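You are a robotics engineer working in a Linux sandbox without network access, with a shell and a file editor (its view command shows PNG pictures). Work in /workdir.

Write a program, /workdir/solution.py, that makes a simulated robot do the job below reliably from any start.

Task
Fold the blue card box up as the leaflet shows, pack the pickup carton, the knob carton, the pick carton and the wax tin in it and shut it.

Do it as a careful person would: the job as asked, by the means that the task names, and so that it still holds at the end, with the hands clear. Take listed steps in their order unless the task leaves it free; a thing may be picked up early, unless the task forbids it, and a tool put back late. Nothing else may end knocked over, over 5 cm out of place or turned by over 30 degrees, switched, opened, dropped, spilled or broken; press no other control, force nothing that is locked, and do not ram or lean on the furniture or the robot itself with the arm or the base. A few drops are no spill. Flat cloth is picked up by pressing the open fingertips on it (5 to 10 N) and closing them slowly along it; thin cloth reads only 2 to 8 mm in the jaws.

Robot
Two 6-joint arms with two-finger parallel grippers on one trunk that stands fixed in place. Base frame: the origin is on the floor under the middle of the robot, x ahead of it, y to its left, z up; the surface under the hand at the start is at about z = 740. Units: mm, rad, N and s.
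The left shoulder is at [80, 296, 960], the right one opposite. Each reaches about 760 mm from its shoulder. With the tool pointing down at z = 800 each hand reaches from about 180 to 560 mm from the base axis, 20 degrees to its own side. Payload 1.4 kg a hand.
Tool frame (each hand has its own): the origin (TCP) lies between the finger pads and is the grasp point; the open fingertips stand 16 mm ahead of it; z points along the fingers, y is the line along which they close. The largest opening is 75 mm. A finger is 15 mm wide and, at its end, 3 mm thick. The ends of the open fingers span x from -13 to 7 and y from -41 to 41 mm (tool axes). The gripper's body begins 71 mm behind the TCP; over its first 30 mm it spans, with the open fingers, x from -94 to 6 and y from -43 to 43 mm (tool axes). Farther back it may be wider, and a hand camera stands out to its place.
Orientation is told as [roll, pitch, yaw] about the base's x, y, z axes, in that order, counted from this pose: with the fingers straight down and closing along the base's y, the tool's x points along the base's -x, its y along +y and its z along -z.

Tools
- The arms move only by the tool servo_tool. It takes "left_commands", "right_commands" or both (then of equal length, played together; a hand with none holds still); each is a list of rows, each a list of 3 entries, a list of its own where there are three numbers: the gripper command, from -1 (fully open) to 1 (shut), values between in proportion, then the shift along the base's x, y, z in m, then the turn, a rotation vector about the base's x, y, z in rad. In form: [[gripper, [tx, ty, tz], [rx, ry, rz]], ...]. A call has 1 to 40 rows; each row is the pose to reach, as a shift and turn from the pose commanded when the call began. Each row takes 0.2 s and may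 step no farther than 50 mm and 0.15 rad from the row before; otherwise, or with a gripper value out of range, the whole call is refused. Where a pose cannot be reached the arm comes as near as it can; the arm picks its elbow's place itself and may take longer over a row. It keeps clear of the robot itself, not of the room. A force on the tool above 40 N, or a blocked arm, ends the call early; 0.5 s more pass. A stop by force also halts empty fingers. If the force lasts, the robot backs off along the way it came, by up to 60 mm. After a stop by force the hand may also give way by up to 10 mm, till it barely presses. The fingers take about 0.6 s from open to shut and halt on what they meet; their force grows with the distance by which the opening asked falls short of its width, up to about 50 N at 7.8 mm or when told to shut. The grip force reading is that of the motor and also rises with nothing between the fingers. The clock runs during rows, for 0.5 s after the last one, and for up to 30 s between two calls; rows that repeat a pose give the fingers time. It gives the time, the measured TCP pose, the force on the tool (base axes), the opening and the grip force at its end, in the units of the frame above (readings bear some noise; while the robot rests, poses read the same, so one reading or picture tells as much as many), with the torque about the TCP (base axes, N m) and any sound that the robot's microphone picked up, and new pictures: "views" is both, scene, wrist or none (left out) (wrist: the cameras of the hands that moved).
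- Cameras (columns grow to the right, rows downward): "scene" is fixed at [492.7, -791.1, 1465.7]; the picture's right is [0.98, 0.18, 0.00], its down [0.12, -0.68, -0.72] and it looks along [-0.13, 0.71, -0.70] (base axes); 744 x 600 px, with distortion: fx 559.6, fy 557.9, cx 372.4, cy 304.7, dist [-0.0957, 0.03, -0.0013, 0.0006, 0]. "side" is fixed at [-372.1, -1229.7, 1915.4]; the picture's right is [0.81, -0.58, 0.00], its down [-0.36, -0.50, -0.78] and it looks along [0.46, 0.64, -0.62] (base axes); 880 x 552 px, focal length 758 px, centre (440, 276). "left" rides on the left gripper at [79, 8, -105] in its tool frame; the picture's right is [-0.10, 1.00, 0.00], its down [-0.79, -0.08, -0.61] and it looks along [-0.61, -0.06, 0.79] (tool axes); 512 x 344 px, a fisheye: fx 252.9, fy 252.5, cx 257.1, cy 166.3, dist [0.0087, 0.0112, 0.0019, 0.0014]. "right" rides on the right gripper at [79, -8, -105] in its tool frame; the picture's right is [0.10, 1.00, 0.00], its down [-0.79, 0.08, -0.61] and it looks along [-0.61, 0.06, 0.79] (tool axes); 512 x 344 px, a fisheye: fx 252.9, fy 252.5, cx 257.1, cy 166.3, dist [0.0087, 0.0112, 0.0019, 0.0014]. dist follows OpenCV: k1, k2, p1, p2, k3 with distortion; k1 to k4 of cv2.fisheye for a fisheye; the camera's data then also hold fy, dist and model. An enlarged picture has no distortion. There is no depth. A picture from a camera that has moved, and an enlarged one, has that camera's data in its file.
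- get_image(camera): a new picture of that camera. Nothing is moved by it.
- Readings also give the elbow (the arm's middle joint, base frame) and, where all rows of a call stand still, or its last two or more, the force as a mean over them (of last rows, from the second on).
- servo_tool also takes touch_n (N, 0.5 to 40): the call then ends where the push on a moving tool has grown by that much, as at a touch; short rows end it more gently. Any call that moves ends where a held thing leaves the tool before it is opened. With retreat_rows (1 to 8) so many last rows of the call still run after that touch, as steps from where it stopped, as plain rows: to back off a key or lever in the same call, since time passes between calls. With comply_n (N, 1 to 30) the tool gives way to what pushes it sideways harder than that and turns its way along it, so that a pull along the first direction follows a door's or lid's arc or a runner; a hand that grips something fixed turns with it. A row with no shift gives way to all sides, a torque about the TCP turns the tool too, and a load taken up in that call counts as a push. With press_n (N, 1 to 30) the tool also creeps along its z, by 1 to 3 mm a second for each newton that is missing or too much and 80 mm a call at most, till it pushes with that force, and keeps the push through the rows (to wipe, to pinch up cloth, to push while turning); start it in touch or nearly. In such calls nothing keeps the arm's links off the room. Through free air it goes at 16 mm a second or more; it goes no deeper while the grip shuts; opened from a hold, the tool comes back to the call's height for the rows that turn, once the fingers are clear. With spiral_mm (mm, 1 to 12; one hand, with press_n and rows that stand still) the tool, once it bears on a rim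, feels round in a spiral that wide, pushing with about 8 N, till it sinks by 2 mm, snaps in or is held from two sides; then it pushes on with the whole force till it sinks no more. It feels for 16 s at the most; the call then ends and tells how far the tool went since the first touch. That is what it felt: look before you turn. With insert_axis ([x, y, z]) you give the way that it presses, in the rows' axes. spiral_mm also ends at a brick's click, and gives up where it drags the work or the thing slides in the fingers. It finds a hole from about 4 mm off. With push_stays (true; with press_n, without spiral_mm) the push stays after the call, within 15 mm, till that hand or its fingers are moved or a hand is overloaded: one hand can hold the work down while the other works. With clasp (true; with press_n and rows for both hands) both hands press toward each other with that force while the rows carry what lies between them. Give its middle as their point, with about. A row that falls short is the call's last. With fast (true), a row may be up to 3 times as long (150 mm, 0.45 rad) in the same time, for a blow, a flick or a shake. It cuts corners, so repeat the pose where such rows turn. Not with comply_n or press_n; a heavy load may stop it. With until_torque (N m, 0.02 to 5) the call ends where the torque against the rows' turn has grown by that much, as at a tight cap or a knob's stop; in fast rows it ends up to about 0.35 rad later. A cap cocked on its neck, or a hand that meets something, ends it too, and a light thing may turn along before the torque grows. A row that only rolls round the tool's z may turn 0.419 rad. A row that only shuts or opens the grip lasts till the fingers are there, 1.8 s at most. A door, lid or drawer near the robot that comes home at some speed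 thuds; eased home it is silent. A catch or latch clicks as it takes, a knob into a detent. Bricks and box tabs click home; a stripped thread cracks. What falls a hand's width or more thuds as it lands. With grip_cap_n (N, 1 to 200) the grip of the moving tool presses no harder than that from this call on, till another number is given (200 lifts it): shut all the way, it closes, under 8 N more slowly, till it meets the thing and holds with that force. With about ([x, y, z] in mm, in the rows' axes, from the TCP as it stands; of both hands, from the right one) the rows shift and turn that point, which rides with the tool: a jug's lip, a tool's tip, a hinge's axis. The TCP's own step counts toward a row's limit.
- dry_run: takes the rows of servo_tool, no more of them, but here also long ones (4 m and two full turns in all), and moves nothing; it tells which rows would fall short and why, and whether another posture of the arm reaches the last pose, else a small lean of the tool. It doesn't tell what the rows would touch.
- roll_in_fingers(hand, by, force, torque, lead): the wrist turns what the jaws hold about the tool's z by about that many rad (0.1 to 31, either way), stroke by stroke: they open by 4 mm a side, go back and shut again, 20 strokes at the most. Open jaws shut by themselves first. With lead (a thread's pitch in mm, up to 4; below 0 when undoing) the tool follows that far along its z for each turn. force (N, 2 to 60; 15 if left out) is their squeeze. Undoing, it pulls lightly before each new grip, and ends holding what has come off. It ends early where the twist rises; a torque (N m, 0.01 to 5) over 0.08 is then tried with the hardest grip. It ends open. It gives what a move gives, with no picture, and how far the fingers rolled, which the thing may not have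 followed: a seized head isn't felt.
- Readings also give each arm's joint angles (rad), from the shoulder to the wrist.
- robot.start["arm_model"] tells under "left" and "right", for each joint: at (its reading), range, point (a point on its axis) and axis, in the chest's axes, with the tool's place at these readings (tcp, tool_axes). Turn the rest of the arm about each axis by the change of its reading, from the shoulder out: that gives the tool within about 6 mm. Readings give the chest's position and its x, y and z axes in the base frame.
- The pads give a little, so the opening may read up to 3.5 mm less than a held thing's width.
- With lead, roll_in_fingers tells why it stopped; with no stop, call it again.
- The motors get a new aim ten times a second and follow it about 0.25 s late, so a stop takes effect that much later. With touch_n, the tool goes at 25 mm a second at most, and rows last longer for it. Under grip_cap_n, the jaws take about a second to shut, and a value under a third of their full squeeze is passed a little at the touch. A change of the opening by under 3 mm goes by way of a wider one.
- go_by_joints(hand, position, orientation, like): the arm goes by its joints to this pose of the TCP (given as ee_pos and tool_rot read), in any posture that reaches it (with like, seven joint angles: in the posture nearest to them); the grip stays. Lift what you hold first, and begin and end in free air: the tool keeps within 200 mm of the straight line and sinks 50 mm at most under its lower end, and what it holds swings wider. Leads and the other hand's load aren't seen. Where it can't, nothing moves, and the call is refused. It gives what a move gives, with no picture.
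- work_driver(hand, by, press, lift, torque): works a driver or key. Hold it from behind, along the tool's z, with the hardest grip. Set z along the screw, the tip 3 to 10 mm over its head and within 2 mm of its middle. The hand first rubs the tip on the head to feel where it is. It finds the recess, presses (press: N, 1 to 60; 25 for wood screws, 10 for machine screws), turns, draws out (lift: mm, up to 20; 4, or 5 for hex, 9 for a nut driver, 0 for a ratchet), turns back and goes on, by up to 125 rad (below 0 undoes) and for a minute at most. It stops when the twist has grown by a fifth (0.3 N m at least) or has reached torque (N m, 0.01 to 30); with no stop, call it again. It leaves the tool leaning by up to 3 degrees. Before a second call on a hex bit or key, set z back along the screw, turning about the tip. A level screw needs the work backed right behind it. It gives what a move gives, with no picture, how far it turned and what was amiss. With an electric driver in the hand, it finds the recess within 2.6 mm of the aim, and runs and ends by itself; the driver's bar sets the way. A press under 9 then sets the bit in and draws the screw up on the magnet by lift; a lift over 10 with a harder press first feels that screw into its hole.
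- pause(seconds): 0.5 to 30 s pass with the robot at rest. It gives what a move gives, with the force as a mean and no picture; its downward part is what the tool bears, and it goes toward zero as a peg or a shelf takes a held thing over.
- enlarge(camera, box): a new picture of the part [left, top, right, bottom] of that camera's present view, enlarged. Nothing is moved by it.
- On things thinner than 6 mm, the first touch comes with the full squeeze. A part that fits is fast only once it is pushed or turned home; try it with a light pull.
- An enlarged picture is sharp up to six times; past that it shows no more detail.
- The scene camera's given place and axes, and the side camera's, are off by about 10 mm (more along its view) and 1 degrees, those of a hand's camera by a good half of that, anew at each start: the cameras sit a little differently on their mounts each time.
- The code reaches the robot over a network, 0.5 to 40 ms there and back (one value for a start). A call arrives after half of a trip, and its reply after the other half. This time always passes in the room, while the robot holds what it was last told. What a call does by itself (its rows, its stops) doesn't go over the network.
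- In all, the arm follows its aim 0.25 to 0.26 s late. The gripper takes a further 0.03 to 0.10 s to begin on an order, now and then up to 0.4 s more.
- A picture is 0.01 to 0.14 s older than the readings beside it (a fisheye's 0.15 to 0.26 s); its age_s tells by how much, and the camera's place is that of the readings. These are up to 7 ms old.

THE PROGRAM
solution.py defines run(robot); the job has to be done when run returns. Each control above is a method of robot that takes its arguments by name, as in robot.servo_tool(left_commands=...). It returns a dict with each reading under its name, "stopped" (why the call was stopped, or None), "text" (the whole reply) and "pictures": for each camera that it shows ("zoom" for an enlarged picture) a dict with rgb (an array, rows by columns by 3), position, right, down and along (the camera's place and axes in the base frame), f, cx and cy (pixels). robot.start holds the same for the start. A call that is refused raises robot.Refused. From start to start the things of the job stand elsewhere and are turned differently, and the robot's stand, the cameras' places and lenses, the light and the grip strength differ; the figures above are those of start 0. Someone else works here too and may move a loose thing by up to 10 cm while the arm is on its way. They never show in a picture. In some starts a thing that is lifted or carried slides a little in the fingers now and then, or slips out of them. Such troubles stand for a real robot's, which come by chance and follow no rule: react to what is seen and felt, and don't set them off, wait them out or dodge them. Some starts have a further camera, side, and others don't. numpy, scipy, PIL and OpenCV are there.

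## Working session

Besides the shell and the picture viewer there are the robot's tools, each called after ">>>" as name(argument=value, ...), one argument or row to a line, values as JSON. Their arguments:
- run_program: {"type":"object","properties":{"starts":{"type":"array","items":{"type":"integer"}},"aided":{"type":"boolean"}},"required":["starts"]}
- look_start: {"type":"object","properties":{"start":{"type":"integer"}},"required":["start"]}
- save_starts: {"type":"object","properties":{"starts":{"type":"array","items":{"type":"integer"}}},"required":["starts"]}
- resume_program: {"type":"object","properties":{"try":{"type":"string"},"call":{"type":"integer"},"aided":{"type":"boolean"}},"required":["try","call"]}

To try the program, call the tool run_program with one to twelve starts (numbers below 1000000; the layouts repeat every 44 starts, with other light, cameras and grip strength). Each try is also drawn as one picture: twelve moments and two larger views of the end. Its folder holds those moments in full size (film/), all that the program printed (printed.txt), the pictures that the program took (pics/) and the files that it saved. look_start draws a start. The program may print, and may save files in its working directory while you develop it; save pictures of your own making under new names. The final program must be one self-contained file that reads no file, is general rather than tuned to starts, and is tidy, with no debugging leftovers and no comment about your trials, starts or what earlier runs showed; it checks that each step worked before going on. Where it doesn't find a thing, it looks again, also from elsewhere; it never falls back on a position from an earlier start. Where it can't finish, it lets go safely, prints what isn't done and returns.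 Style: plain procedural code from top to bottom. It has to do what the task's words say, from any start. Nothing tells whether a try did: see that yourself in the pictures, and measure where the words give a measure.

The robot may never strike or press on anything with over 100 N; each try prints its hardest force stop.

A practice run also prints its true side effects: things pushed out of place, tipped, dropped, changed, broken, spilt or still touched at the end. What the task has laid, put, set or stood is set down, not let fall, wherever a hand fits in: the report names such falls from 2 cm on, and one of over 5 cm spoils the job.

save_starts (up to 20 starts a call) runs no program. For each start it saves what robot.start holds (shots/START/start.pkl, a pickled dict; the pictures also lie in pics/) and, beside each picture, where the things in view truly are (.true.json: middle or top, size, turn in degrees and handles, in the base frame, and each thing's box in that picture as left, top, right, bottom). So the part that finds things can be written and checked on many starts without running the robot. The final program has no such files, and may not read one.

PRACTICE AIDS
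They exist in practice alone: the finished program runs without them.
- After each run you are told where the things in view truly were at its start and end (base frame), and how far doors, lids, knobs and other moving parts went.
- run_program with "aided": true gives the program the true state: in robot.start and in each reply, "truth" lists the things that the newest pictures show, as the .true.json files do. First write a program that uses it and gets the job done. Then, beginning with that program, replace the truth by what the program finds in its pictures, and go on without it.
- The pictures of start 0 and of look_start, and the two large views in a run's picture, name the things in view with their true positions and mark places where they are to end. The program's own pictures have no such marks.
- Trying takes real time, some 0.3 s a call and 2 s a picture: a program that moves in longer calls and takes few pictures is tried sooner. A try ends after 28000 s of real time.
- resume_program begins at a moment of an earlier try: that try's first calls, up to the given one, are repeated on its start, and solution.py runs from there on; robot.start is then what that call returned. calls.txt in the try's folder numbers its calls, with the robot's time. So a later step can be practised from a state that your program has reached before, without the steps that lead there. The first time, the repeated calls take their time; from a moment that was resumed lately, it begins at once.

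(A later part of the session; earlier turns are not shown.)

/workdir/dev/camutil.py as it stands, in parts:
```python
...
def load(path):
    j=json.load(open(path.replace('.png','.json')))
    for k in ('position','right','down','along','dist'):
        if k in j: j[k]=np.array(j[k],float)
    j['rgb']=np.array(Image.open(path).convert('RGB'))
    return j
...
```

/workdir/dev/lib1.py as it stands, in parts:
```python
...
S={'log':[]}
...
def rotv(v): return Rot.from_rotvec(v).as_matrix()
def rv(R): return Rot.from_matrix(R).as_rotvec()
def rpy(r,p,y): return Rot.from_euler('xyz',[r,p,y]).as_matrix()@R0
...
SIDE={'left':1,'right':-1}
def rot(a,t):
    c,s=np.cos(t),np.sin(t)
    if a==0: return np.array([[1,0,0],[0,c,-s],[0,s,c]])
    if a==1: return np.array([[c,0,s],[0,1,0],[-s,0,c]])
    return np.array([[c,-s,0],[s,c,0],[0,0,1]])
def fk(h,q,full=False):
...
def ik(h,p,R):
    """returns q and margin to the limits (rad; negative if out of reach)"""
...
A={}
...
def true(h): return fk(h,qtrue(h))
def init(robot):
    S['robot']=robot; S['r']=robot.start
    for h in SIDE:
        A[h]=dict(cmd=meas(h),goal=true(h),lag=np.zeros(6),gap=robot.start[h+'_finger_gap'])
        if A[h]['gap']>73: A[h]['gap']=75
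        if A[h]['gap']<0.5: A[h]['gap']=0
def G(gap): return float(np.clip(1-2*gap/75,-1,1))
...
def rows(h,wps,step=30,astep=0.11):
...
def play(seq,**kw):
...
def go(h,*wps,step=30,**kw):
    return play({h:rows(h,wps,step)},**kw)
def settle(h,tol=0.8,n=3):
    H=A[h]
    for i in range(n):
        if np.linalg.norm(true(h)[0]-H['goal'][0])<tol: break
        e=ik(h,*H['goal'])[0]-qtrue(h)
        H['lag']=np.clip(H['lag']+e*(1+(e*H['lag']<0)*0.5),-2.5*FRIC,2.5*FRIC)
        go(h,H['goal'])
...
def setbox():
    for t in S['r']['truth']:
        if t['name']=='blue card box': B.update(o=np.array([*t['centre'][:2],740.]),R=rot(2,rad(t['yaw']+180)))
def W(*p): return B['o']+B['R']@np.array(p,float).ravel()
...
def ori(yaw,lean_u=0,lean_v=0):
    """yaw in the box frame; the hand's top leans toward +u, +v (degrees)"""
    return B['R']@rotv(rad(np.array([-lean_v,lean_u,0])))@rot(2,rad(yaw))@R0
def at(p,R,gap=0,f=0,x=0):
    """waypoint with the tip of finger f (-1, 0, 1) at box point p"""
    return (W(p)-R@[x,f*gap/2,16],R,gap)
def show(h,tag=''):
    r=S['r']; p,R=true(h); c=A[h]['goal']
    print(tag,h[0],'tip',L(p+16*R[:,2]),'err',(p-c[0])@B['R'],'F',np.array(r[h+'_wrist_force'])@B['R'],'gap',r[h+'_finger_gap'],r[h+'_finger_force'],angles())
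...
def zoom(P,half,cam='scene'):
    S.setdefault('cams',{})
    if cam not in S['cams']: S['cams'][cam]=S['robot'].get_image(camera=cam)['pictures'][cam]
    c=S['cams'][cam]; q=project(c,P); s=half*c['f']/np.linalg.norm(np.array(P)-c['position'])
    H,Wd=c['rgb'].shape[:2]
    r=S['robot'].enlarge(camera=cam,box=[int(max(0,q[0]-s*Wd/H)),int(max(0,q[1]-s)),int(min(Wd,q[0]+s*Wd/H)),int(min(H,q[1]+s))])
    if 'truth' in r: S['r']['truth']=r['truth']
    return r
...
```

View /tmp/m.png

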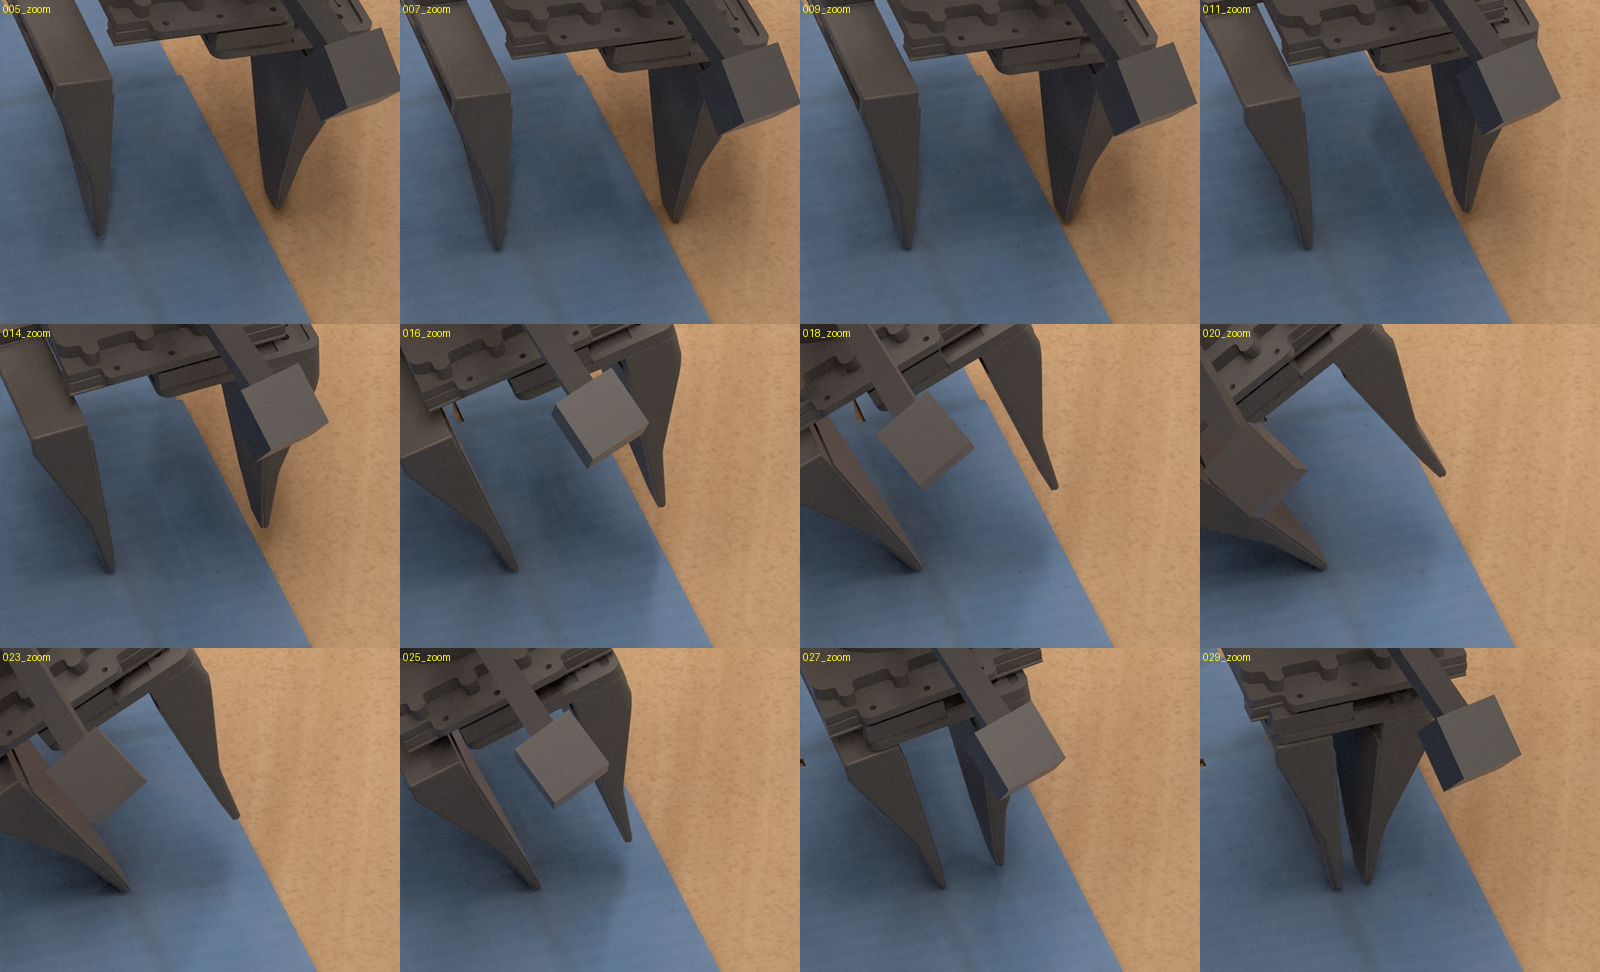

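```bash
cd /workdir; cat > dev/e3.py <<'E'
def run(robot):
    init(robot); h='right'
    R=ori(90,35); g=40
    go(h,at((165,-10,80),R,g,-1))
    RL=ori(-90,-10,25)
    go('left',at((-20,40,80),RL),at((-20,40,10),RL)); settle('left'); go('left',at((-20,40,-18),RL),step=8); show('left')
    go(h,at((165,-10,8),R,g,-1)); settle(h); show(h,'above'); 
    go(h,at((163,-10,-2),R,g,-1),step=5);  zoom(W(125,0,25),60); show(h,'down')
    for u,z in ((155,-2),(145,-2),(143,4),(142,12),(138,22),(128,35),(112,42),(98,42)):
        go(h,at((u,-10,z),R,g,-1),step=4); zoom(W(125,0,25),60); show(h,(u,z))
    go(h,at((150,-10,42),ori(90,10),75,-1),step=8); zoom(W(125,0,25),60); show(h,'back')
    S['r']=robot.pause(seconds=10); show(h,'10s')
E
cat dev/lib1.py dev/e3.py > solution.py
```

```text
(no output)
```

>>> run_program(
  starts=[0],
  aided=true,
)

```text
start 0: the program ran to its end; ended at 0 s after 0 calls; force stops 0; side effects: none; picture: runs/007_start0/film.png
truly, at the start (base frame, mm): blue card box middle [354.0, -99.0, 741.0], turned -155.0 degrees; pickup carton middle [388.0, 181.0, 753.0], turned -76.0 degrees; blue card box inside top [355.0, -100.0, 743.0], turned -155.0 degrees; knob carton middle [244.0, 146.0, 752.0], turned -35.0 degrees; pick carton middle [293.0, 256.0, 749.0], turned 123.0 degrees; wax tin middle [518.0, 220.0, 749.0], turned 92.0 degrees; blue card box right front ear middle [192.0, -56.0, 741.0], turned to -0.0 degrees (shut 90.0, open 0.0); blue card box right side middle [238.0, -153.0, 741.0], turned to -0.0 degrees (shut 90.0, open 0.0); blue card box front wall middle [308.0, -1.0, 741.0], turned to -0.0 degrees (shut 90.0, open 0.0); blue card box wall top middle [295.0, 26.0, 741.0], turned to 0.0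 degrees (shut 90.0, open 0.0); new roller middle [338.0, 360.0, 758.0], turned -70.0 degrees; blue card box inner wall middle [283.0, 53.0, 741.0], turned to 0.0 degrees (shut 90.0, open 0.0); blue card box right back ear middle [284.0, -250.0, 741.0], turned to 0.0 degrees (shut 90.0, open 0.0); blue card box back wall middle [400.0, -196.0, 741.0], turned to -0.0 degrees (shut 90.0, open 0.0); crank middle [353.0, 485.0, 805.0], turned -90.0 degrees; blue card box left front ear middle [424.0, 53.0, 741.0], turned to -0.0 degrees (shut 90.0, open 0.0)
truly, at the end (base frame, mm): blue card box middle [354.0, -99.0, 741.0], turned -155.0 degrees; pickup carton middle [388.0, 181.0, 753.0], turned -76.0 degrees; blue card box inside top [355.0, -100.0, 743.0], turned -155.0 degrees; knob carton middle [244.0, 146.0, 752.0], turned -35.0 degrees; pick carton middle [293.0, 256.0, 749.0], turned 123.0 degrees; wax tin middle [518.0, 220.0, 749.0], turned 92.0 degrees; blue card box right front ear middle [192.0, -56.0, 741.0], turned to -0.0 degrees (shut 90.0, open 0.0); blue card box right side middle [238.0, -153.0, 741.0], turned to -0.0 degrees (shut 90.0, open 0.0); blue card box front wall middle [308.0, -1.0, 741.0], turned to -0.0 degrees (shut 90.0, open 0.0); blue card box wall top middle [295.0, 26.0, 741.0], turned to 0.0 degrees (shut 90.0, open 0.0); new roller middle [338.0, 360.0, 758.0], turned -70.0 degrees; blue card box inner wall middle [283.0, 53.0, 741.0], turned to 0.0 degrees (shut 90.0, open 0.0); blue card box right back ear middle [284.0, -250.0, 741.0], turned to 0.0 degrees (shut 90.0, open 0.0); blue card box back wall middle [400.0, -196.0, 741.0], turned to -0.0 degrees (shut 90.0, open 0.0); crank middle [353.0, 485.0, 805.0], turned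 -90.0 degrees; blue card box left front ear middle [424.0, 53.0, 741.0], turned to -0.0 degrees (shut 90.0, open 0.0)
truly, parts that move: blue card box right front ear turns from 90 (shut) to 0 (open) degrees: -0 at the start, -0 to -0 on the way, -0 at the end; blue card box right side turns from 90 (shut) to 0 (open) degrees: -0 at the start, -0 to -0 on the way, -0 at the end; blue card box front wall turns from 90 (shut) to 0 (open) degrees: -0 at the start, -0 to -0 on the way, -0 at the end; blue card box wall top turns from 90 (shut) to 0 (open) degrees: 0 at the start, 0 to 0 on the way, 0 at the end; blue card box inner wall turns from 90 (shut) to 0 (open) degrees: 0 at the start, 0 to 0 on the way, 0 at the end; blue card box right back ear turns from 90 (shut) to 0 (open) degrees: 0 at the start, 0 to 0 on the way, 0 at the end; blue card box back wall turns from 90 (shut) to 0 (open) degrees: -0 at the start, -0 to -0 on the way, -0 at the end; blue card box left front ear turns from 90 (shut) to 0 (open) degrees: -0 at the start, -0 to -0 on the way, -0 at the end
LIMIT right [336.9 -66.6 951.4] [35.9 38.7 61.6 87.5 80.7 -0.5] 0.01
```

```bash
cd /workdir; python3 dev/mont.py last '*zoom' 5 340 0.7
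```

```text
/workdir/runs/007_start0 0Traceback (most recent call last):
  File "/workdir/dev/mont.py", line 25, in <module>
    mont(fs,int(a[3]),int(a[4]),gamma=float(a[5]) if len(a)>5 else 0.75)
    ~~~~^^^^^^^^^^^^^^^^^^^^^^^^^^^^^^^^^^^^^^^^^^^^^^^^^^^^^^^^^^^^^^^^
  File "/workdir/dev/mont.py", line 13, in mont
    h=max(i.size[1] for i in ims); n=(len(ims)+cols-1)//cols
ValueError: max() iterable argument is empty
```

View /tmp/m.png

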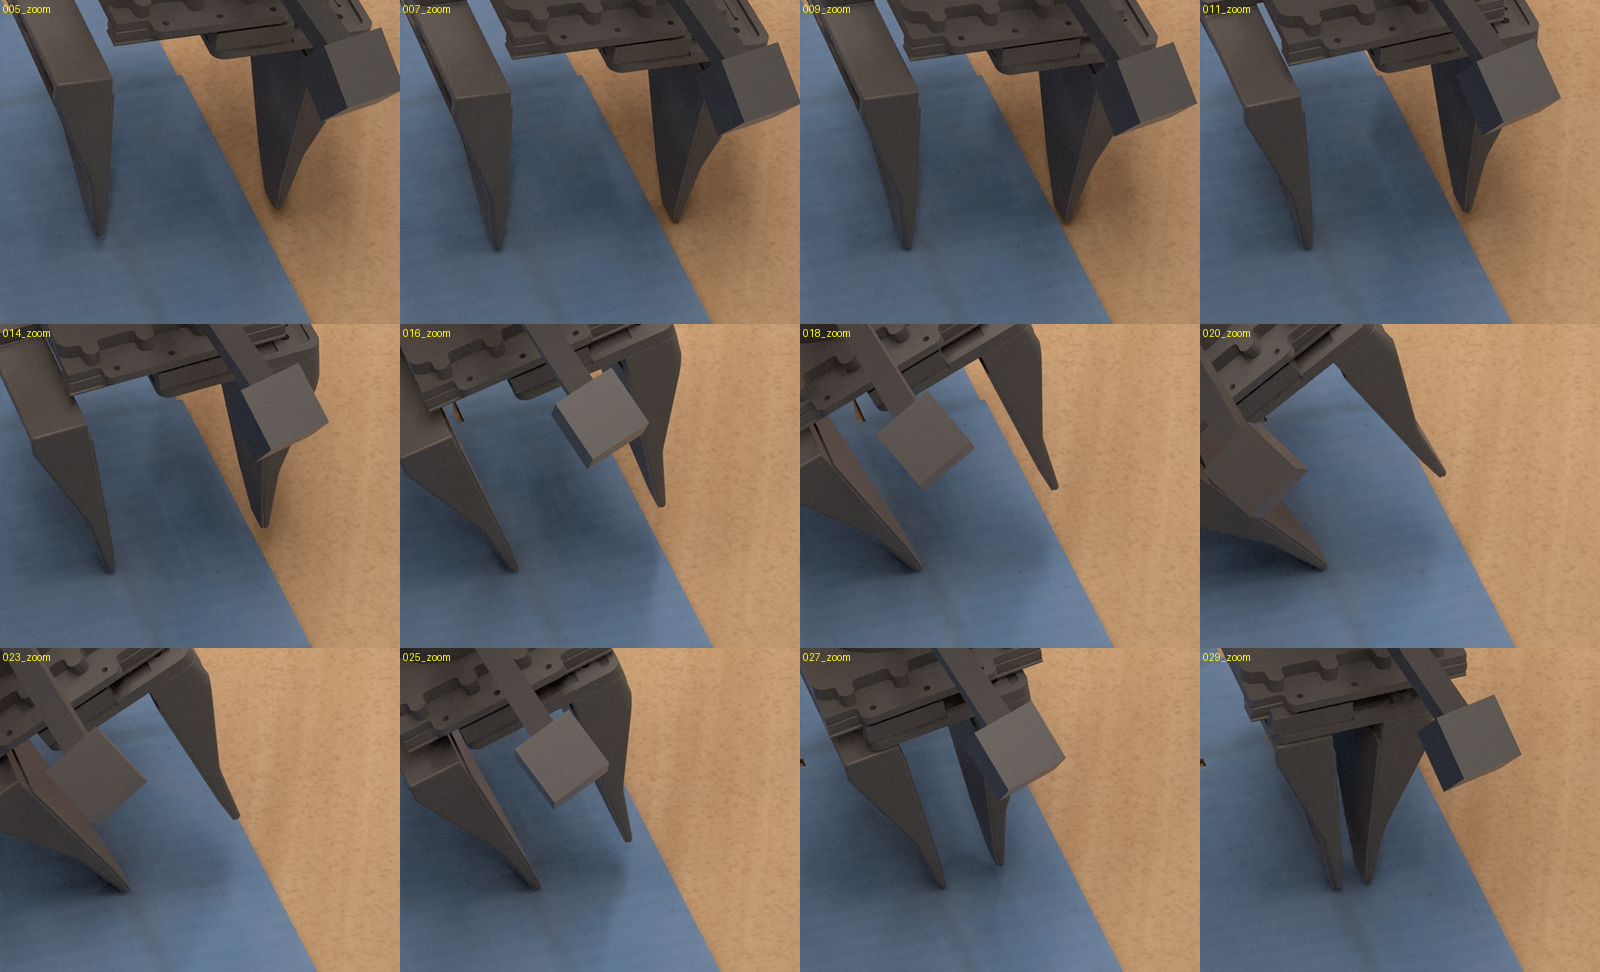

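```bash
cd /workdir; cat > dev/mock.py <<'E'
import sys,pickle,os,numpy as np
from scipy.spatial.transform import Rotation as Rot
R0=np.diag([-1.,1,-1])
class Refused(Exception): pass
class Mock:
    Refused=Refused
    def __init__(s,start):
        s.start=pickle.load(open(f'/workdir/shots/{start}/start.pkl','rb')); s.r=dict(s.start); s.n=0; s.traj=[]
        import json
        s.start['truth']=s.r['truth']=json.load(open(f'/workdir/shots/{start}/pics/000_scene.true.json'))['things']
        s.P={h:(np.array(s.r[h+'_ee_pos']),Rot.from_euler('xyz',s.r[h+'_tool_rot']).as_matrix()@R0) for h in('left','right')}
    def servo_tool(s,**k):
        s.r=dict(s.r); s.n+=1; P0=dict(s.P)
        n=max(len(k.get(h+'_commands',[])) for h in s.P)
        for i in range(n):
          for h in s.P:
            if h+'_commands' not in k: continue
            g,t,w=k[h+'_commands'][i]; p,R=P0[h][0]+1000*np.array(t),Rot.from_rotvec(w).as_matrix()@P0[h][1]
            assert np.linalg.norm(p-s.P[h][0])<50 and Rot.from_matrix(R@s.P[h][1].T).magnitude()<0.15,'step'
            s.P[h]=(p,R); s.r[h+'_finger_gap']=(1-g)*37.5
            s.r[h+'_ee_pos']=p.round(1).tolist(); s.r[h+'_tool_rot']=Rot.from_matrix(R@R0).as_euler('xyz').tolist()
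          s.traj.append((s.n,dict(s.P),{h:s.r[h+'_finger_gap'] for h in s.P}))
        s.r['time']+=0.2*n+0.5; s.r['text']=''
        return s.r
    def pause(s,seconds): return s.r
    def get_image(s,camera): return s.r
    def enlarge(s,camera,box): return {**s.r,'pictures':{'zoom':s.r['pictures'][camera]}}
if __name__=='__main__':
    src=open('/workdir/solution.py').read(); os.makedirs('/tmp/mock',exist_ok=True); os.chdir('/tmp/mock')
    g={}; exec(src,g); g['show']=lambda *a:None
    m=Mock(int(sys.argv[1]) if len(sys.argv)>1 else 0); g['run'](m); print('mock ok',m.n,'calls',round(m.r['time']),'s')
E
sed -i 's/R=ori(90,35); g=40/R=ori(90,0); g=40/; s/ori(90,10),75/ori(90,-10),75/; s/go(h,at((165,-10,80),R,g,-1))/go(h,at((0,-60,130),ori(45,-10)),at((165,-10,50),R,g,-1))/' dev/e3.py
sed -i 's/go(h,at((u,-10,z),R,g,-1),step=4)/go(h,at((u,-10,z),R,40 if z<20 else 70,-1),step=4)/' dev/e3.py
sed -i 's/R=ori(90,0); g=40/R=ori(90,6); g=40/' dev/e3.py
cat dev/lib1.py dev/e3.py > solution.py; python3 dev/mock.py
```

```text
LIMIT right [491.1 -45.3 808. ] [ 35.2  80.3  13.8  91.8  89.  -80.1] -0.07
```

```bash
cd /workdir; sed -i 's/R=ori(90,6); g=40/R=ori(90,-2); g=40/; s/at((165,-10,50),R,g,-1)/at((165,-10,20),R,g,-1)/; s/ori(90,-10),75/ori(90,-15),75/' dev/e3.py
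sed -i 's/go(h,at((u,-10,z),R,40 if z<20 else 70,-1),step=4)/go(h,at((u,-10,z),ori(90,-2-max(0,z)*0.1),0,-1),step=4)/; s/; g=40/; g=0/; s/ori(90,-15),75/ori(90,-15),0/' dev/e3.py
sed -i 's/for u,z in .*/for u,z in ((155,-2),(140,-2),(140,4),(140,12),(138,22),(128,35),(112,42),(98,42),(85,38)):/; s/163,-10,-2/165,-10,-2/' dev/e3.py
cat dev/lib1.py dev/e3.py > solution.py; python3 dev/mock.py
```

```text
TEXT 
TEXT 
TEXT 
TEXT 
TEXT 
TEXT 
TEXT 
TEXT 
TEXT 
TEXT 
TEXT 
TEXT 
TEXT 
TEXT 
TEXT 
TEXT 
TEXT 
TEXT 
TEXT 
TEXT 
TEXT 
mock ok 21 calls 28 s
```

```bash
cd /workdir; sed -i "s/s.r\['text'\]=''/s.r['text']='time'/" dev/mock.py
```

```text
(no output)
```

>>> run_program(
  starts=[0],
  aided=true,
)

```text
start 0: the program ran to its end; ended at 39 s after 34 calls; force stops 0; side effects: none; picture: runs/008_start0/film.png
truly, at the start (base frame, mm): blue card box middle [354.0, -99.0, 741.0], turned -155.0 degrees; pickup carton middle [388.0, 181.0, 753.0], turned -76.0 degrees; blue card box inside top [355.0, -100.0, 743.0], turned -155.0 degrees; knob carton middle [244.0, 146.0, 752.0], turned -35.0 degrees; pick carton middle [293.0, 256.0, 749.0], turned 123.0 degrees; wax tin middle [518.0, 220.0, 749.0], turned 92.0 degrees; blue card box right front ear middle [192.0, -56.0, 741.0], turned to -0.0 degrees (shut 90.0, open 0.0); blue card box right side middle [238.0, -153.0, 741.0], turned to -0.0 degrees (shut 90.0, open 0.0); blue card box front wall middle [308.0, -1.0, 741.0], turned to -0.0 degrees (shut 90.0, open 0.0); blue card box wall top middle [295.0, 26.0, 741.0], turned to 0.0 degrees (shut 90.0, open 0.0); new roller middle [338.0, 360.0, 758.0], turned -70.0 degrees; blue card box inner wall middle [283.0,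 53.0, 741.0], turned to 0.0 degrees (shut 90.0, open 0.0); blue card box right back ear middle [284.0, -250.0, 741.0], turned to 0.0 degrees (shut 90.0, open 0.0); blue card box back wall middle [400.0, -196.0, 741.0], turned to -0.0 degrees (shut 90.0, open 0.0); crank middle [353.0, 485.0, 805.0], turned -90.0 degrees; blue card box left front ear middle [424.0, 53.0, 741.0], turned to -0.0 degrees (shut 90.0, open 0.0)
truly, at the end (base frame, mm): blue card box middle [343.0, -106.0, 742.0], turned -154.0 degrees; pickup carton middle [388.0, 181.0, 753.0], turned -76.0 degrees; blue card box inside top [344.0, -108.0, 743.0], turned -154.0 degrees; knob carton middle [244.0, 146.0, 752.0], turned -35.0 degrees; pick carton middle [293.0, 256.0, 749.0], turned 123.0 degrees; wax tin middle [518.0, 220.0, 749.0], turned 92.0 degrees; blue card box left side middle [458.0, -50.0, 742.0], turned to -0.0 degrees (shut 90.0, open 0.0); blue card box wall top middle [283.0, 18.0, 742.0], turned to -0.0 degrees (shut 90.0, open 0.0); blue card box inner wall middle [270.0, 44.0, 742.0], turned to -0.0 degrees (shut 90.0, open 0.0); blue card box front wall middle [296.0, -9.0, 742.0], turned to 0.0 degrees (shut 90.0, open 0.0); blue card box left back ear middle [505.0, -147.0, 742.0], turned to 0.0 degrees (shut 90.0, open 0.0); blue card box left front ear middle [411.0, 46.0, 742.0], turned to 0.0 degrees (shut 90.0, open 0.0); blue card box right front ear middle [181.0, -66.0, 742.0], turned to 0.0 degrees (shut 90.0, open 0.0); box leaflet middle [710.0, -131.0, 873.0], turned -94.0 degrees; blue card box left lid wing middle [542.0, -248.0, 742.0], turned to -0.0 degrees (shut 90.0, open 0.0); blue card box back wall middle [390.0, -204.0, 742.0], turned to -0.0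 degrees (shut 90.0, open 0.0)
truly, parts that move: blue card box right front ear turns from 90 (shut) to 0 (open) degrees: -0 at the start, -0 to -0 on the way, 0 at the end; blue card box right side turns from 90 (shut) to 0 (open) degrees: -0 at the start, -0 to -0 on the way, -0 at the end; blue card box front wall turns from 90 (shut) to 0 (open) degrees: -0 at the start, -0 to -0 on the way, 0 at the end; blue card box wall top turns from 90 (shut) to 0 (open) degrees: 0 at the start, 0 to 0 on the way, -0 at the end; blue card box inner wall turns from 90 (shut) to 0 (open) degrees: 0 at the start, 0 to 0 on the way, -0 at the end; blue card box right back ear turns from 90 (shut) to 0 (open) degrees: 0 at the start, 0 to 0 on the way, 0 at the end; blue card box back wall turns from 90 (shut) to 0 (open) degrees: -0 at the start, -0 to -0 on the way, -0 at the end; blue card box left front ear turns from 90 (shut) to 0 (open) degrees: -0 at the start, -0 to -0 on the way, 0 at the end
TEXT left hand out of reach, approached as far as the arm can: row 9 (row 9: the arm would meet the other arm; short by 32.0 mm and 0.105 rad)
TEXT left hand out of reach, approached as far as the arm can: row 1 (row 1: the arm would meet the other arm; short by 9.0 mm and 0.017 rad)
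TEXT left hand out of reach, approached as far as the arm can: row 1 (row 1: the arm would meet the other arm; short by 3.0 mm and 0.0 rad)
 l tip [ 22.  138.2  98.8] err [ 41.9  95.5 117.8] F [-0.6  5.   2.4] gap 0.0 38.8 | 
above r tip [161.  -10.7   4.2] err [-3.8 -0.6 -3.8] F [11.3  2.1 -1.7] gap 0.0 38.8 | 
down r tip [162.  -10.8   0.3] err [-2.9 -0.7  2.3] F [3.7 0.4 3.5] gap 0.0 39.2 | 
(155, -2) r tip [161.3  -8.9   0.9] err [6.  1.1 2.9] F [10.3  1.8  0. ] gap 0.0 38.8 | 
(140, -2) r tip [147.2  -8.3   0.7] err [6.7 1.7 2.7] F [-2.1 -1.2 -0.2] gap 0.0 39.4 | box[-8. -1.  2.] 1 t0
(140, 4) r tip [143.6  -9.6   2.1] err [ 3.4  0.4 -1.9] F [10.7  1.7 -2.4] gap 0.0 38.4 | box[-13.  -2.   2.] 1 t0
(140, 12) r tip [140.2  -9.7   7.7] err [ 0.3  0.3 -4.3] F [ 6.8  0.3 -1.5] gap 0.0 38.2 | box[-13.  -2.   2.] 1 t0
(138, 22) r tip [135.5 -10.5  18.6] err [-2.3 -0.5 -3.4] F [ 2.2 -0.  -0.8] gap 0.0 38.4 | box[-13.  -2.   2.] 1 t0
(128, 35) r tip [127.1  -9.8  32.5] err [-0.7  0.2 -2.5] F [10.8  1.6 -1.8] gap 0.0 38.7 | box[-13.  -2.   2.] 1 t0
TEXT right hand out of reach, approached as far as the arm can: row 4 (row 4: the arm would meet the other arm; short by 5.0 mm and 0.0 rad)
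(112, 42) r tip [119.2 -10.5  35.6] err [ 7.5 -0.5 -6.3] F [ 6.   0.4 -1. ] gap 0.0 38.8 | box[-13.  -2.   2.] 1 t0
TEXT right hand out of reach, approached as far as the arm can: row 1 (row 1: the arm would meet the other arm; short by 4.0 mm and 0.0 rad)
(98, 42) r tip [119.2 -10.5  35.7] err [21.5 -0.5 -6.2] F [ 7.   0.8 -1.5] gap 0.0 38.2 | box[-13.  -2.   2.] 1 t0
TEXT right hand out of reach, approached as far as the arm can: row 1 (row 1: the arm would meet the other arm; short by 4.0 mm and 0.0 rad)
(85, 38) r tip [119.1 -10.5  35.7] err [34.3 -0.4 -2.2] F [ 6.4  0.6 -1.7] gap 0.0 38.6 | box[-13.  -2.   2.] 1 t0
back r tip [186.1 -11.4  44.3] err [36.  -1.4  2.3] F [-12.1  -0.9   0.1] gap 0.0 38.5 | box[-13.  -2.   2.] 1 t0
10s r tip [187.1 -11.7  45.1] err [37.  -1.7  3.1] F [-5.7 -0.8  0.3] gap 0.0 38.5 | box[-13.  -2.   2.] 1 t0
```

```bash
cd /workdir; python3 dev/mont.py last '*zoom' 6 300 0.7
```

```text
/workdir/runs/008_start0 11
```

View /tmp/m.png

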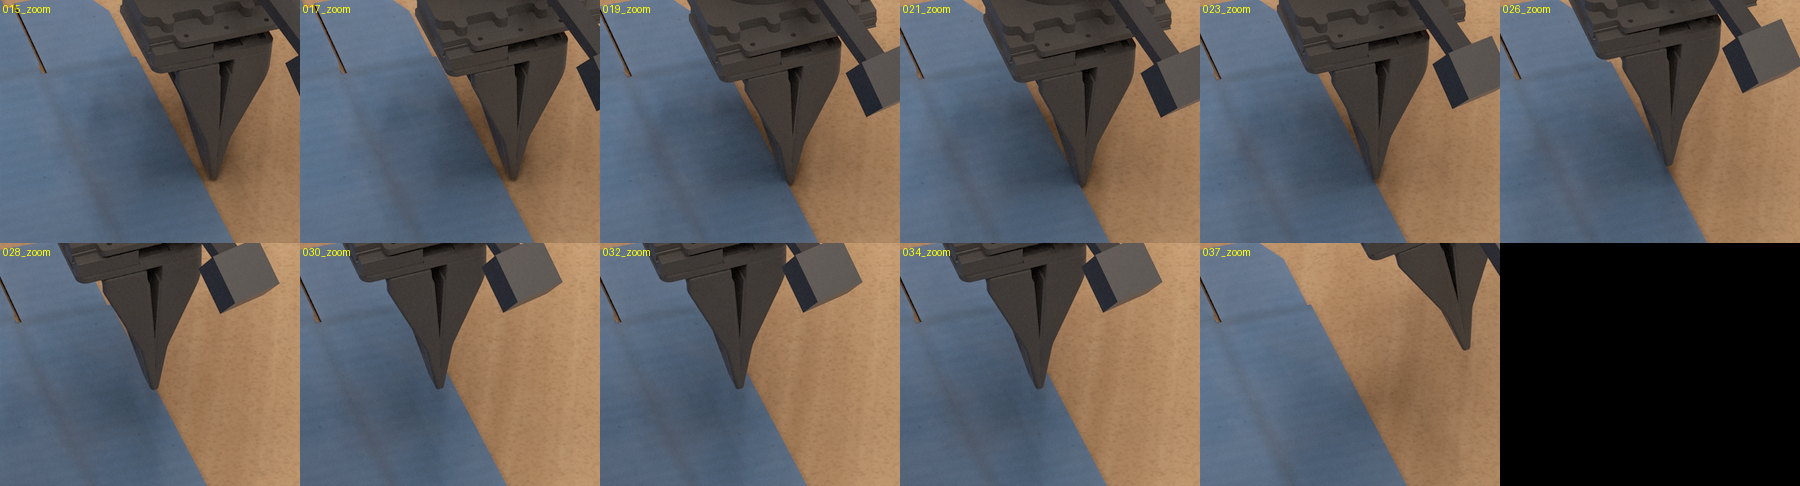

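```bash
cd /workdir; cat > dev/e3.py <<'E'
def run(robot):
    init(robot); h='right'
    R=ori(90,2.3); g=72
    go(h,at((0,-60,130),ori(45,-10)),at((90,0,30),R,g,1),at((90,0,10),R,g,1)); settle(h)
    go(h,at((90,0,-15),R,g,1),step=6); zoom(W(125,0,25),60); show(h,'down')
    go(h,at((90,0,-15),R,60,1),step=2); zoom(W(125,0,25),60); show(h,'sq')
    go(h,at((90,0,-15),ori(90,-8),54,1,),step=0.6); zoom(W(125,0,25),60); show(h,'-8')
    go(h,at((90,0,-15),ori(90,-25),50,1,),step=0.6); zoom(W(125,0,25),60); show(h,'-25')
    go(h,at((90,0,-15),ori(90,-45),46,1,),step=0.6); zoom(W(125,0,25),60); show(h,'-45')
    go(h,at((96,0,-12),ori(90,-30),30,1,),step=2); zoom(W(125,0,25),60); show(h,'-30')
    go(h,at((99,0,-10),ori(90,-10),5,1,),step=2); zoom(W(125,0,25),60); show(h,'-10')
    go(h,at((99,0,-10),ori(90,-10),75,1,),step=5); zoom(W(125,0,25),60); show(h,'open')
    go(h,at((90,0,80),ori(90,-15),75,1,),step=15); show(h,'up')
    S['r']=robot.pause(seconds=10); show(h,'10s')
    setbox()
    R=ori(90,-2.3); v=-225; Z=W(-120,v,25)
    go(h,at((-85,v,80),R,g,-1)); go(h,at((-85,v,10),R,66,-1)); settle(h)
    go(h,at((-85,v,-15),R,66,-1),step=6); zoom(Z,60); show(h,'down')
    def capped(*w):
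        r=[(p,R,0) for p,R,g in rows(h,w,step=3,astep=0.04)]
        play({h:r},grip_cap_n=5); A[h]['gap']=w[-1][2]
    capped(*[at((-85,v,-15),R,58,-1)]*8); zoom(Z,60); show(h,'sq')
    for a in (8,25):
        capped(at((-85,v,-15),ori(90,a),58,-1)); zoom(Z,60); show(h,a)
E
cat dev/lib1.py dev/e3.py > solution.py; python3 dev/mock.py
```

```text
LIMIT right [ 338.9 -354.3  834.5] [  -3.9    6.1  133.6   38.3   88.9 -118.9] -0.02
```

```bash
cd /workdir; sed -i 's/R=ori(90,-2.3)/R=ori(-90,-2.3)/; s/,-1)/,1)/g; s/ori(90,a),58/ori(-90,a),58/; s/go(h,at((-85,v,80),R,g,1))/go(h,at((0,-150,100),ori(0)),at((-85,v,80),R,g,1))/' dev/e3.py; sed -i 's/at((0,-60,130),ori(45,1))/at((0,-60,130),ori(45,-10))/' dev/e3.py; cat dev/lib1.py dev/e3.py > solution.py; python3 dev/mock.py
```

```text
mock ok 22 calls 47 s
```

>>> run_program(
  starts=[0],
  aided=true,
)

```text
start 0: the program ran to its end; ended at 60 s after 36 calls; force stops 0; side effects: order box right dust is still touched; picture: runs/009_start0/film.png
truly, at the start (base frame, mm): blue card box middle [354.0, -99.0, 741.0], turned -155.0 degrees; pickup carton middle [388.0, 181.0, 753.0], turned -76.0 degrees; blue card box inside top [355.0, -100.0, 743.0], turned -155.0 degrees; knob carton middle [244.0, 146.0, 752.0], turned -35.0 degrees; pick carton middle [293.0, 256.0, 749.0], turned 123.0 degrees; wax tin middle [518.0, 220.0, 749.0], turned 92.0 degrees; blue card box right front ear middle [192.0, -56.0, 741.0], turned to -0.0 degrees (shut 90.0, open 0.0); blue card box right side middle [238.0, -153.0, 741.0], turned to -0.0 degrees (shut 90.0, open 0.0); blue card box front wall middle [308.0, -1.0, 741.0], turned to -0.0 degrees (shut 90.0, open 0.0); blue card box wall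 top middle [295.0, 26.0, 741.0], turned to 0.0 degrees (shut 90.0, open 0.0); new roller middle [338.0, 360.0, 758.0], turned -70.0 degrees; blue card box inner wall middle [283.0, 53.0, 741.0], turned to 0.0 degrees (shut 90.0, open 0.0); blue card box right back ear middle [284.0, -250.0, 741.0], turned to 0.0 degrees (shut 90.0, open 0.0); blue card box back wall middle [400.0, -196.0, 741.0], turned to -0.0 degrees (shut 90.0, open 0.0); crank middle [353.0, 485.0, 805.0], turned -90.0 degrees; blue card box left front ear middle [424.0, 53.0, 741.0], turned to -0.0 degrees (shut 90.0, open 0.0)
truly, at the end (base frame, mm): blue card box middle [356.0, -101.0, 742.0], turned -156.0 degrees; pickup carton middle [388.0, 181.0, 753.0], turned -76.0 degrees; blue card box inside top [357.0, -102.0, 743.0], turned -156.0 degrees; knob carton middle [244.0, 146.0, 752.0], turned -35.0 degrees; pick carton middle [293.0, 256.0, 749.0], turned 123.0 degrees; wax tin middle [518.0, 220.0, 749.0], turned 92.0 degrees; blue card box right lid wing middle [338.0, -345.0, 742.0], turned to 0.7 degrees (shut 90.0, open 0.0); blue card box lid middle [443.0, -293.0, 741.0], turned to 0.1 degrees (shut 90.0, open 0.0); blue card box right back ear middle [284.0, -251.0, 742.0], turned to 0.0 degrees (shut 90.0, open 0.0); blue card box lid flap middle [484.0, -383.0, 742.0], turned to 0.2 degrees (shut 90.0, open 0.0); blue card box back wall middle [401.0, -199.0, 742.0], turned to -0.1 degrees (shut 90.0, open 0.0); blue card box left lid wing middle [552.0, -248.0, 742.0], turned to 0.0 degrees (shut 90.0, open 0.0); tailpiece nut middle [333.0, -559.0, 747.0], turned -90.0 degrees; blue card box right side middle [240.0, -153.0, 742.0], turned to 0.1 degrees (shut 90.0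, open 0.0); gold dome knob middle [273.0, -559.0, 749.0], turned -90.0 degrees; blue card box left back ear middle [517.0, -146.0, 742.0], turned to 0.1 degrees (shut 90.0, open 0.0)
truly, parts that move: blue card box right front ear turns from 90 (shut) to 0 (open) degrees: -0 at the start, -0 to -0 on the way, -0 at the end; blue card box right side turns from 90 (shut) to 0 (open) degrees: -0 at the start, -0 to 0.1 on the way, 0.1 at the end; blue card box front wall turns from 90 (shut) to 0 (open) degrees: -0 at the start, -0 to -0 on the way, 0 at the end; blue card box wall top turns from 90 (shut) to 0 (open) degrees: 0 at the start, 0 to 0 on the way, 0 at the end; blue card box inner wall turns from 90 (shut) to 0 (open) degrees: 0 at the start, 0 to 0 on the way, 0 at the end; blue card box right back ear turns from 90 (shut) to 0 (open) degrees: 0 at the start, 0 to 0 on the way, 0 at the end; blue card box back wall turns from 90 (shut) to 0 (open) degrees: -0 at the start, -0.1 to -0 on the way, -0.1 at the end; blue card box left front ear turns from 90 (shut) to 0 (open) degrees: -0 at the start, -0 to -0 on the way, 0 at the end
down r tip [130.8   0.8   0.8] err [ 4.6  0.8 17.3] F [-3.2 -0.8  7.2] gap 72.1 0.1 | 
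sq r tip [126.8   1.2   1.9] err [ 6.4  1.2 18.1] F [8.5 2.4 5.1] gap 60.1 0.1 | box[ 2. -0.  1.] -0 t0
-8 r tip [125.5   0.8   7.5] err [ 8.3  0.9 18.7] F [4.8 1.3 5.8] gap 54.6 0.1 | box[3. 0. 1.] -0 t0
-25 r tip [124.    0.5  15.7] err [10.7  0.8 19.8] F [0.6 1.4 7.3] gap 50.9 0.1 | box[6. 0. 1.] -1 t0
-45 r tip [123.5   2.4  23.6] err [16.3  2.5 21.3] F [-0.5 -1.4  7.3] gap 45.8 0.0 | box[9. 1. 1.] -1 t0
-30 r tip [125.    1.3  12.9] err [15.   1.4 16.8] F [-4.5 -1.1  4.5] gap 30.0 0.0 | box[12.  2.  1.] -1 t0
-10 r tip [118.1   1.4   3.8] err [15.8  1.4 13.2] F [-3.8 -0.5  3.8] gap 5.5 0.0 | box[14.  1.  1.] -1 t0
open r tip [143.9   3.3  10. ] err [ 7.5  3.2 13.4] F [-6.7 -0.3  4.3] gap 75.0 0.1 | box[ 3. -1.  1.] -0 t0
up r tip [125.9   0.7  87.9] err [-0.3  0.7 -1.8] F [ 6.2  1.5 -2.4] gap 75.0 0.1 | box[ 3. -1.  1.] -0 t0
10s r tip [125.    0.9  87.9] err [-1.1  0.9 -1.8] F [ 4.3  0.3 -1.3] gap 75.0 0.2 | box[ 3. -1.  1.] -0 t0
down r tip [-118.3 -224.5   -1.4] err [-0.4  0.6 15. ] F [-3.2  1.4 17.6] gap 65.8 0.0 | 
sq r tip [-119.1 -223.6   -0.9] err [-4.8  1.1 15.3] F [-6.   2.3 13.4] gap 49.0 11.1 | W-2
8 r tip [-114.7 -224.3    2.4] err [-0.9  0.6 13.4] F [-3.4 -0.4  9.4] gap 30.1 0.0 | W-1
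25 r tip [-108.7 -224.8    1.9] err [2.4 0.2 4.7] F [-4.   1.9  4. ] gap 0.0 6.1 | box[-2. -2.  2.] -1 t0 W-1
```

```bash
cd /workdir; python3 dev/mont.py last '*zoom' 6 300 0.7
```

```text
/workdir/runs/009_start0 12
```

View /tmp/m.png

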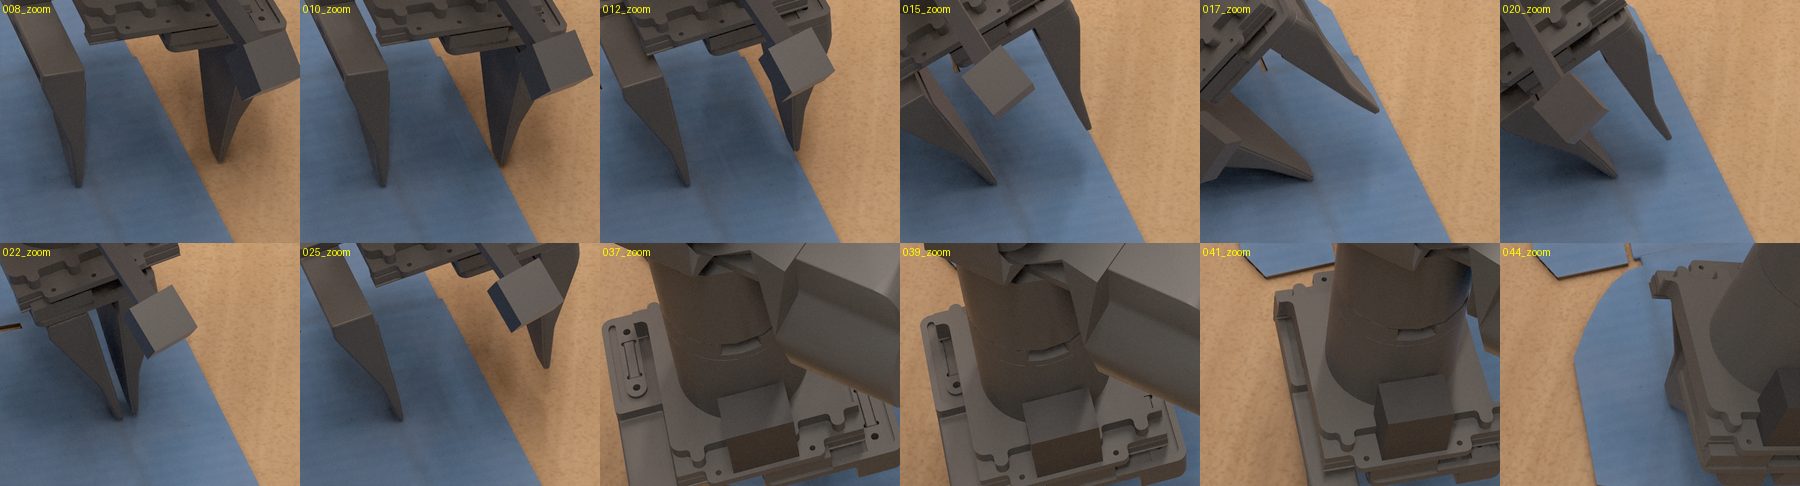

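```bash
cd /workdir; cat > dev/e4.py <<'E'
def run(robot):
    init(robot); rng=np.random.default_rng(1); D=[]
    def rp(h,c,s):
        while True:
            p=c+rng.uniform(-1,1,3)*s
            az=np.arctan2(p[1]-300*SIDE[h],p[0]-60)
            R=rotv(np.r_[rng.normal(size=2)*0.35,0])@rot(2,az+rng.uniform(-1.8,1.8))@R0
            if ik(h,p,R)[1]>0.08: return p,R
    def path(h,a,b,n): 
        qa,qb=ik(h,*a)[0],ik(h,*b)[0]
        return [fk(h,qa+(qb-qa)*(i+1)/n) for i in range(n)]
    def enc(h,P):
        p0,Q0=A[h]['cmd']
        return [[G(g),((p-p0)/1000).tolist(),rv(R@Q0.T).tolist()] for p,R in P]
    home={h:fk(h,ik(h,np.array([300,330.*SIDE[h],900]),rpy(0,0,0))[0]) for h in SIDE}
    go('right',home['right']); go('left',home['left'])
    for k in range(500):
        g=[0,75][k%2]
        c=np.array([rng.uniform(280,430),rng.uniform(-150,50),800]); a=rp('left',c,[20,30,40]); b=rp('right',c+[0,-40,0],[70,50,40])
        if k>=400:
            h=['left','right'][k%4//2]; a=rp(h,np.array([170,SIDE[h]*100,830]),[50,300,70]); P={h:path(h,home[h],a,40)}
        else:
            P={'left':path('left',home['left'],a,8)+[a]*32,'right':[home['right']]*8+path('right',home['right'],b,32)}
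        try: r=robot.dry_run(**{h+'_commands':enc(h,v) for h,v in P.items()}); t=r['text']
        except robot.Refused as e: t='REF '+str(e)
        D.append((P,g,t))
        if k<3: print(t[:500])
    pickle.dump(D,open('d.pkl','wb'))
E
cat dev/lib1.py dev/e4.py > solution.py
```

```text
(no output)
```

>>> run_program(
  starts=[0],
)

```text
start 0: the program ran to its end; ended at 17 s after 502 calls; force stops 0; side effects: none; picture: runs/010_start0/film.png
truly, at the start (base frame, mm): blue card box middle [354.0, -99.0, 741.0], turned -155.0 degrees; pickup carton middle [388.0, 181.0, 753.0], turned -76.0 degrees; blue card box inside top [355.0, -100.0, 743.0], turned -155.0 degrees; knob carton middle [244.0, 146.0, 752.0], turned -35.0 degrees; pick carton middle [293.0, 256.0, 749.0], turned 123.0 degrees; wax tin middle [518.0, 220.0, 749.0], turned 92.0 degrees; blue card box right front ear middle [192.0, -56.0, 741.0], turned to -0.0 degrees (shut 90.0, open 0.0); blue card box right side middle [238.0, -153.0, 741.0], turned to -0.0 degrees (shut 90.0, open 0.0); blue card box front wall middle [308.0, -1.0, 741.0], turned to -0.0 degrees (shut 90.0, open 0.0); blue card box wall top middle [295.0, 26.0, 741.0], turned to 0.0 degrees (shut 90.0, open 0.0); new roller middle [338.0, 360.0, 758.0], turned -70.0 degrees; blue card box inner wall middle [283.0, 53.0, 741.0], turned to 0.0 degrees (shut 90.0, open 0.0); blue card box right back ear middle [284.0, -250.0, 741.0], turned to 0.0 degrees (shut 90.0, open 0.0); blue card box back wall middle [400.0, -196.0, 741.0], turned to -0.0 degrees (shut 90.0, open 0.0); crank middle [353.0, 485.0, 805.0], turned -90.0 degrees; blue card box left front ear middle [424.0, 53.0, 741.0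], turned to -0.0 degrees (shut 90.0, open 0.0)
truly, at the end (base frame, mm): blue card box middle [354.0, -99.0, 741.0], turned -155.0 degrees; pickup carton middle [388.0, 181.0, 753.0], turned -76.0 degrees; blue card box inside top [355.0, -100.0, 743.0], turned -155.0 degrees; knob carton middle [244.0, 146.0, 752.0], turned -35.0 degrees; pick carton middle [293.0, 256.0, 749.0], turned 123.0 degrees; wax tin middle [518.0, 220.0, 749.0], turned 92.0 degrees; new roller middle [338.0, 360.0, 758.0], turned -70.0 degrees; blue card box right lid wing middle [339.0, -343.0, 741.0], turned to 0.0 degrees (shut 90.0, open 0.0); blue card box right back ear middle [284.0, -250.0, 741.0], turned to 0.0 degrees (shut 90.0, open 0.0); crank middle [353.0, 485.0, 805.0], turned -90.0 degrees; small black nut middle [376.0, 487.0, 779.0], turned -90.0 degrees; red thumb nut middle [353.0, 520.0, 813.0], turned -90.0 degrees; blue card box lid middle [444.0, -290.0, 741.0], turned to -0.0 degrees (shut 90.0, open 0.0); brass guide roller middle [376.0, 487.0, 767.0], turned -90.0 degrees; white spacer middle [353.0, 520.0, 802.0], turned -93.0 degrees; blue card box back wall middle [400.0, -196.0, 741.0], turned to -0.0 degrees (shut 90.0, open 0.0)
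truly, parts that move: blue card box right front ear turns from 90 (shut) to 0 (open) degrees: -0 at the start, -0 to -0 on the way, -0 at the end; blue card box right side turns from 90 (shut) to 0 (open) degrees: -0 at the start, -0 to -0 on the way, -0 at the end; blue card box front wall turns from 90 (shut) to 0 (open) degrees: -0 at the start, -0 to -0 on the way, -0 at the end; blue card box wall top turns from 90 (shut) to 0 (open) degrees: 0 at the start, 0 to 0 on the way, 0 at the end; blue card box inner wall turns from 90 (shut) to 0 (open) degrees: 0 at the start, 0 to 0 on the way, 0 at the end; blue card box right back ear turns from 90 (shut) to 0 (open) degrees: 0 at the start, 0 to 0 on the way, 0 at the end; blue card box back wall turns from 90 (shut) to 0 (open) degrees: -0 at the start, -0 to -0 on the way, -0 at the end; blue card box left front ear turns from 90 (shut) to 0 (open) degrees: -0 at the start, -0 to -0 on the way, -0 at the end
right hand would fall short: row 29, 30, 31, 32, 33, 34, 35, 36, 37, 38, 39, 40 (row 29: the arm would meet the other arm; short by 8.0 mm and 0.035 rad; another posture of the arm reaches the last pose)
right hand would fall short: row 20, 21, 22, 23, 24, 25, 26, 27, 28, 29, 30, 31, 32, 33, 34, 35, 36, 37, 38, 39, 40 (row 20: the arm would meet the other arm; short by 13.0 mm and 0.07 rad; another posture of the arm reaches the last pose)
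right hand would fall short: row 33, 34, 35, 36, 37, 38, 39, 40 (row 33: the arm would meet the other arm; short by 8.0 mm and 0.035 rad; another posture of the arm reaches the last pose)
```

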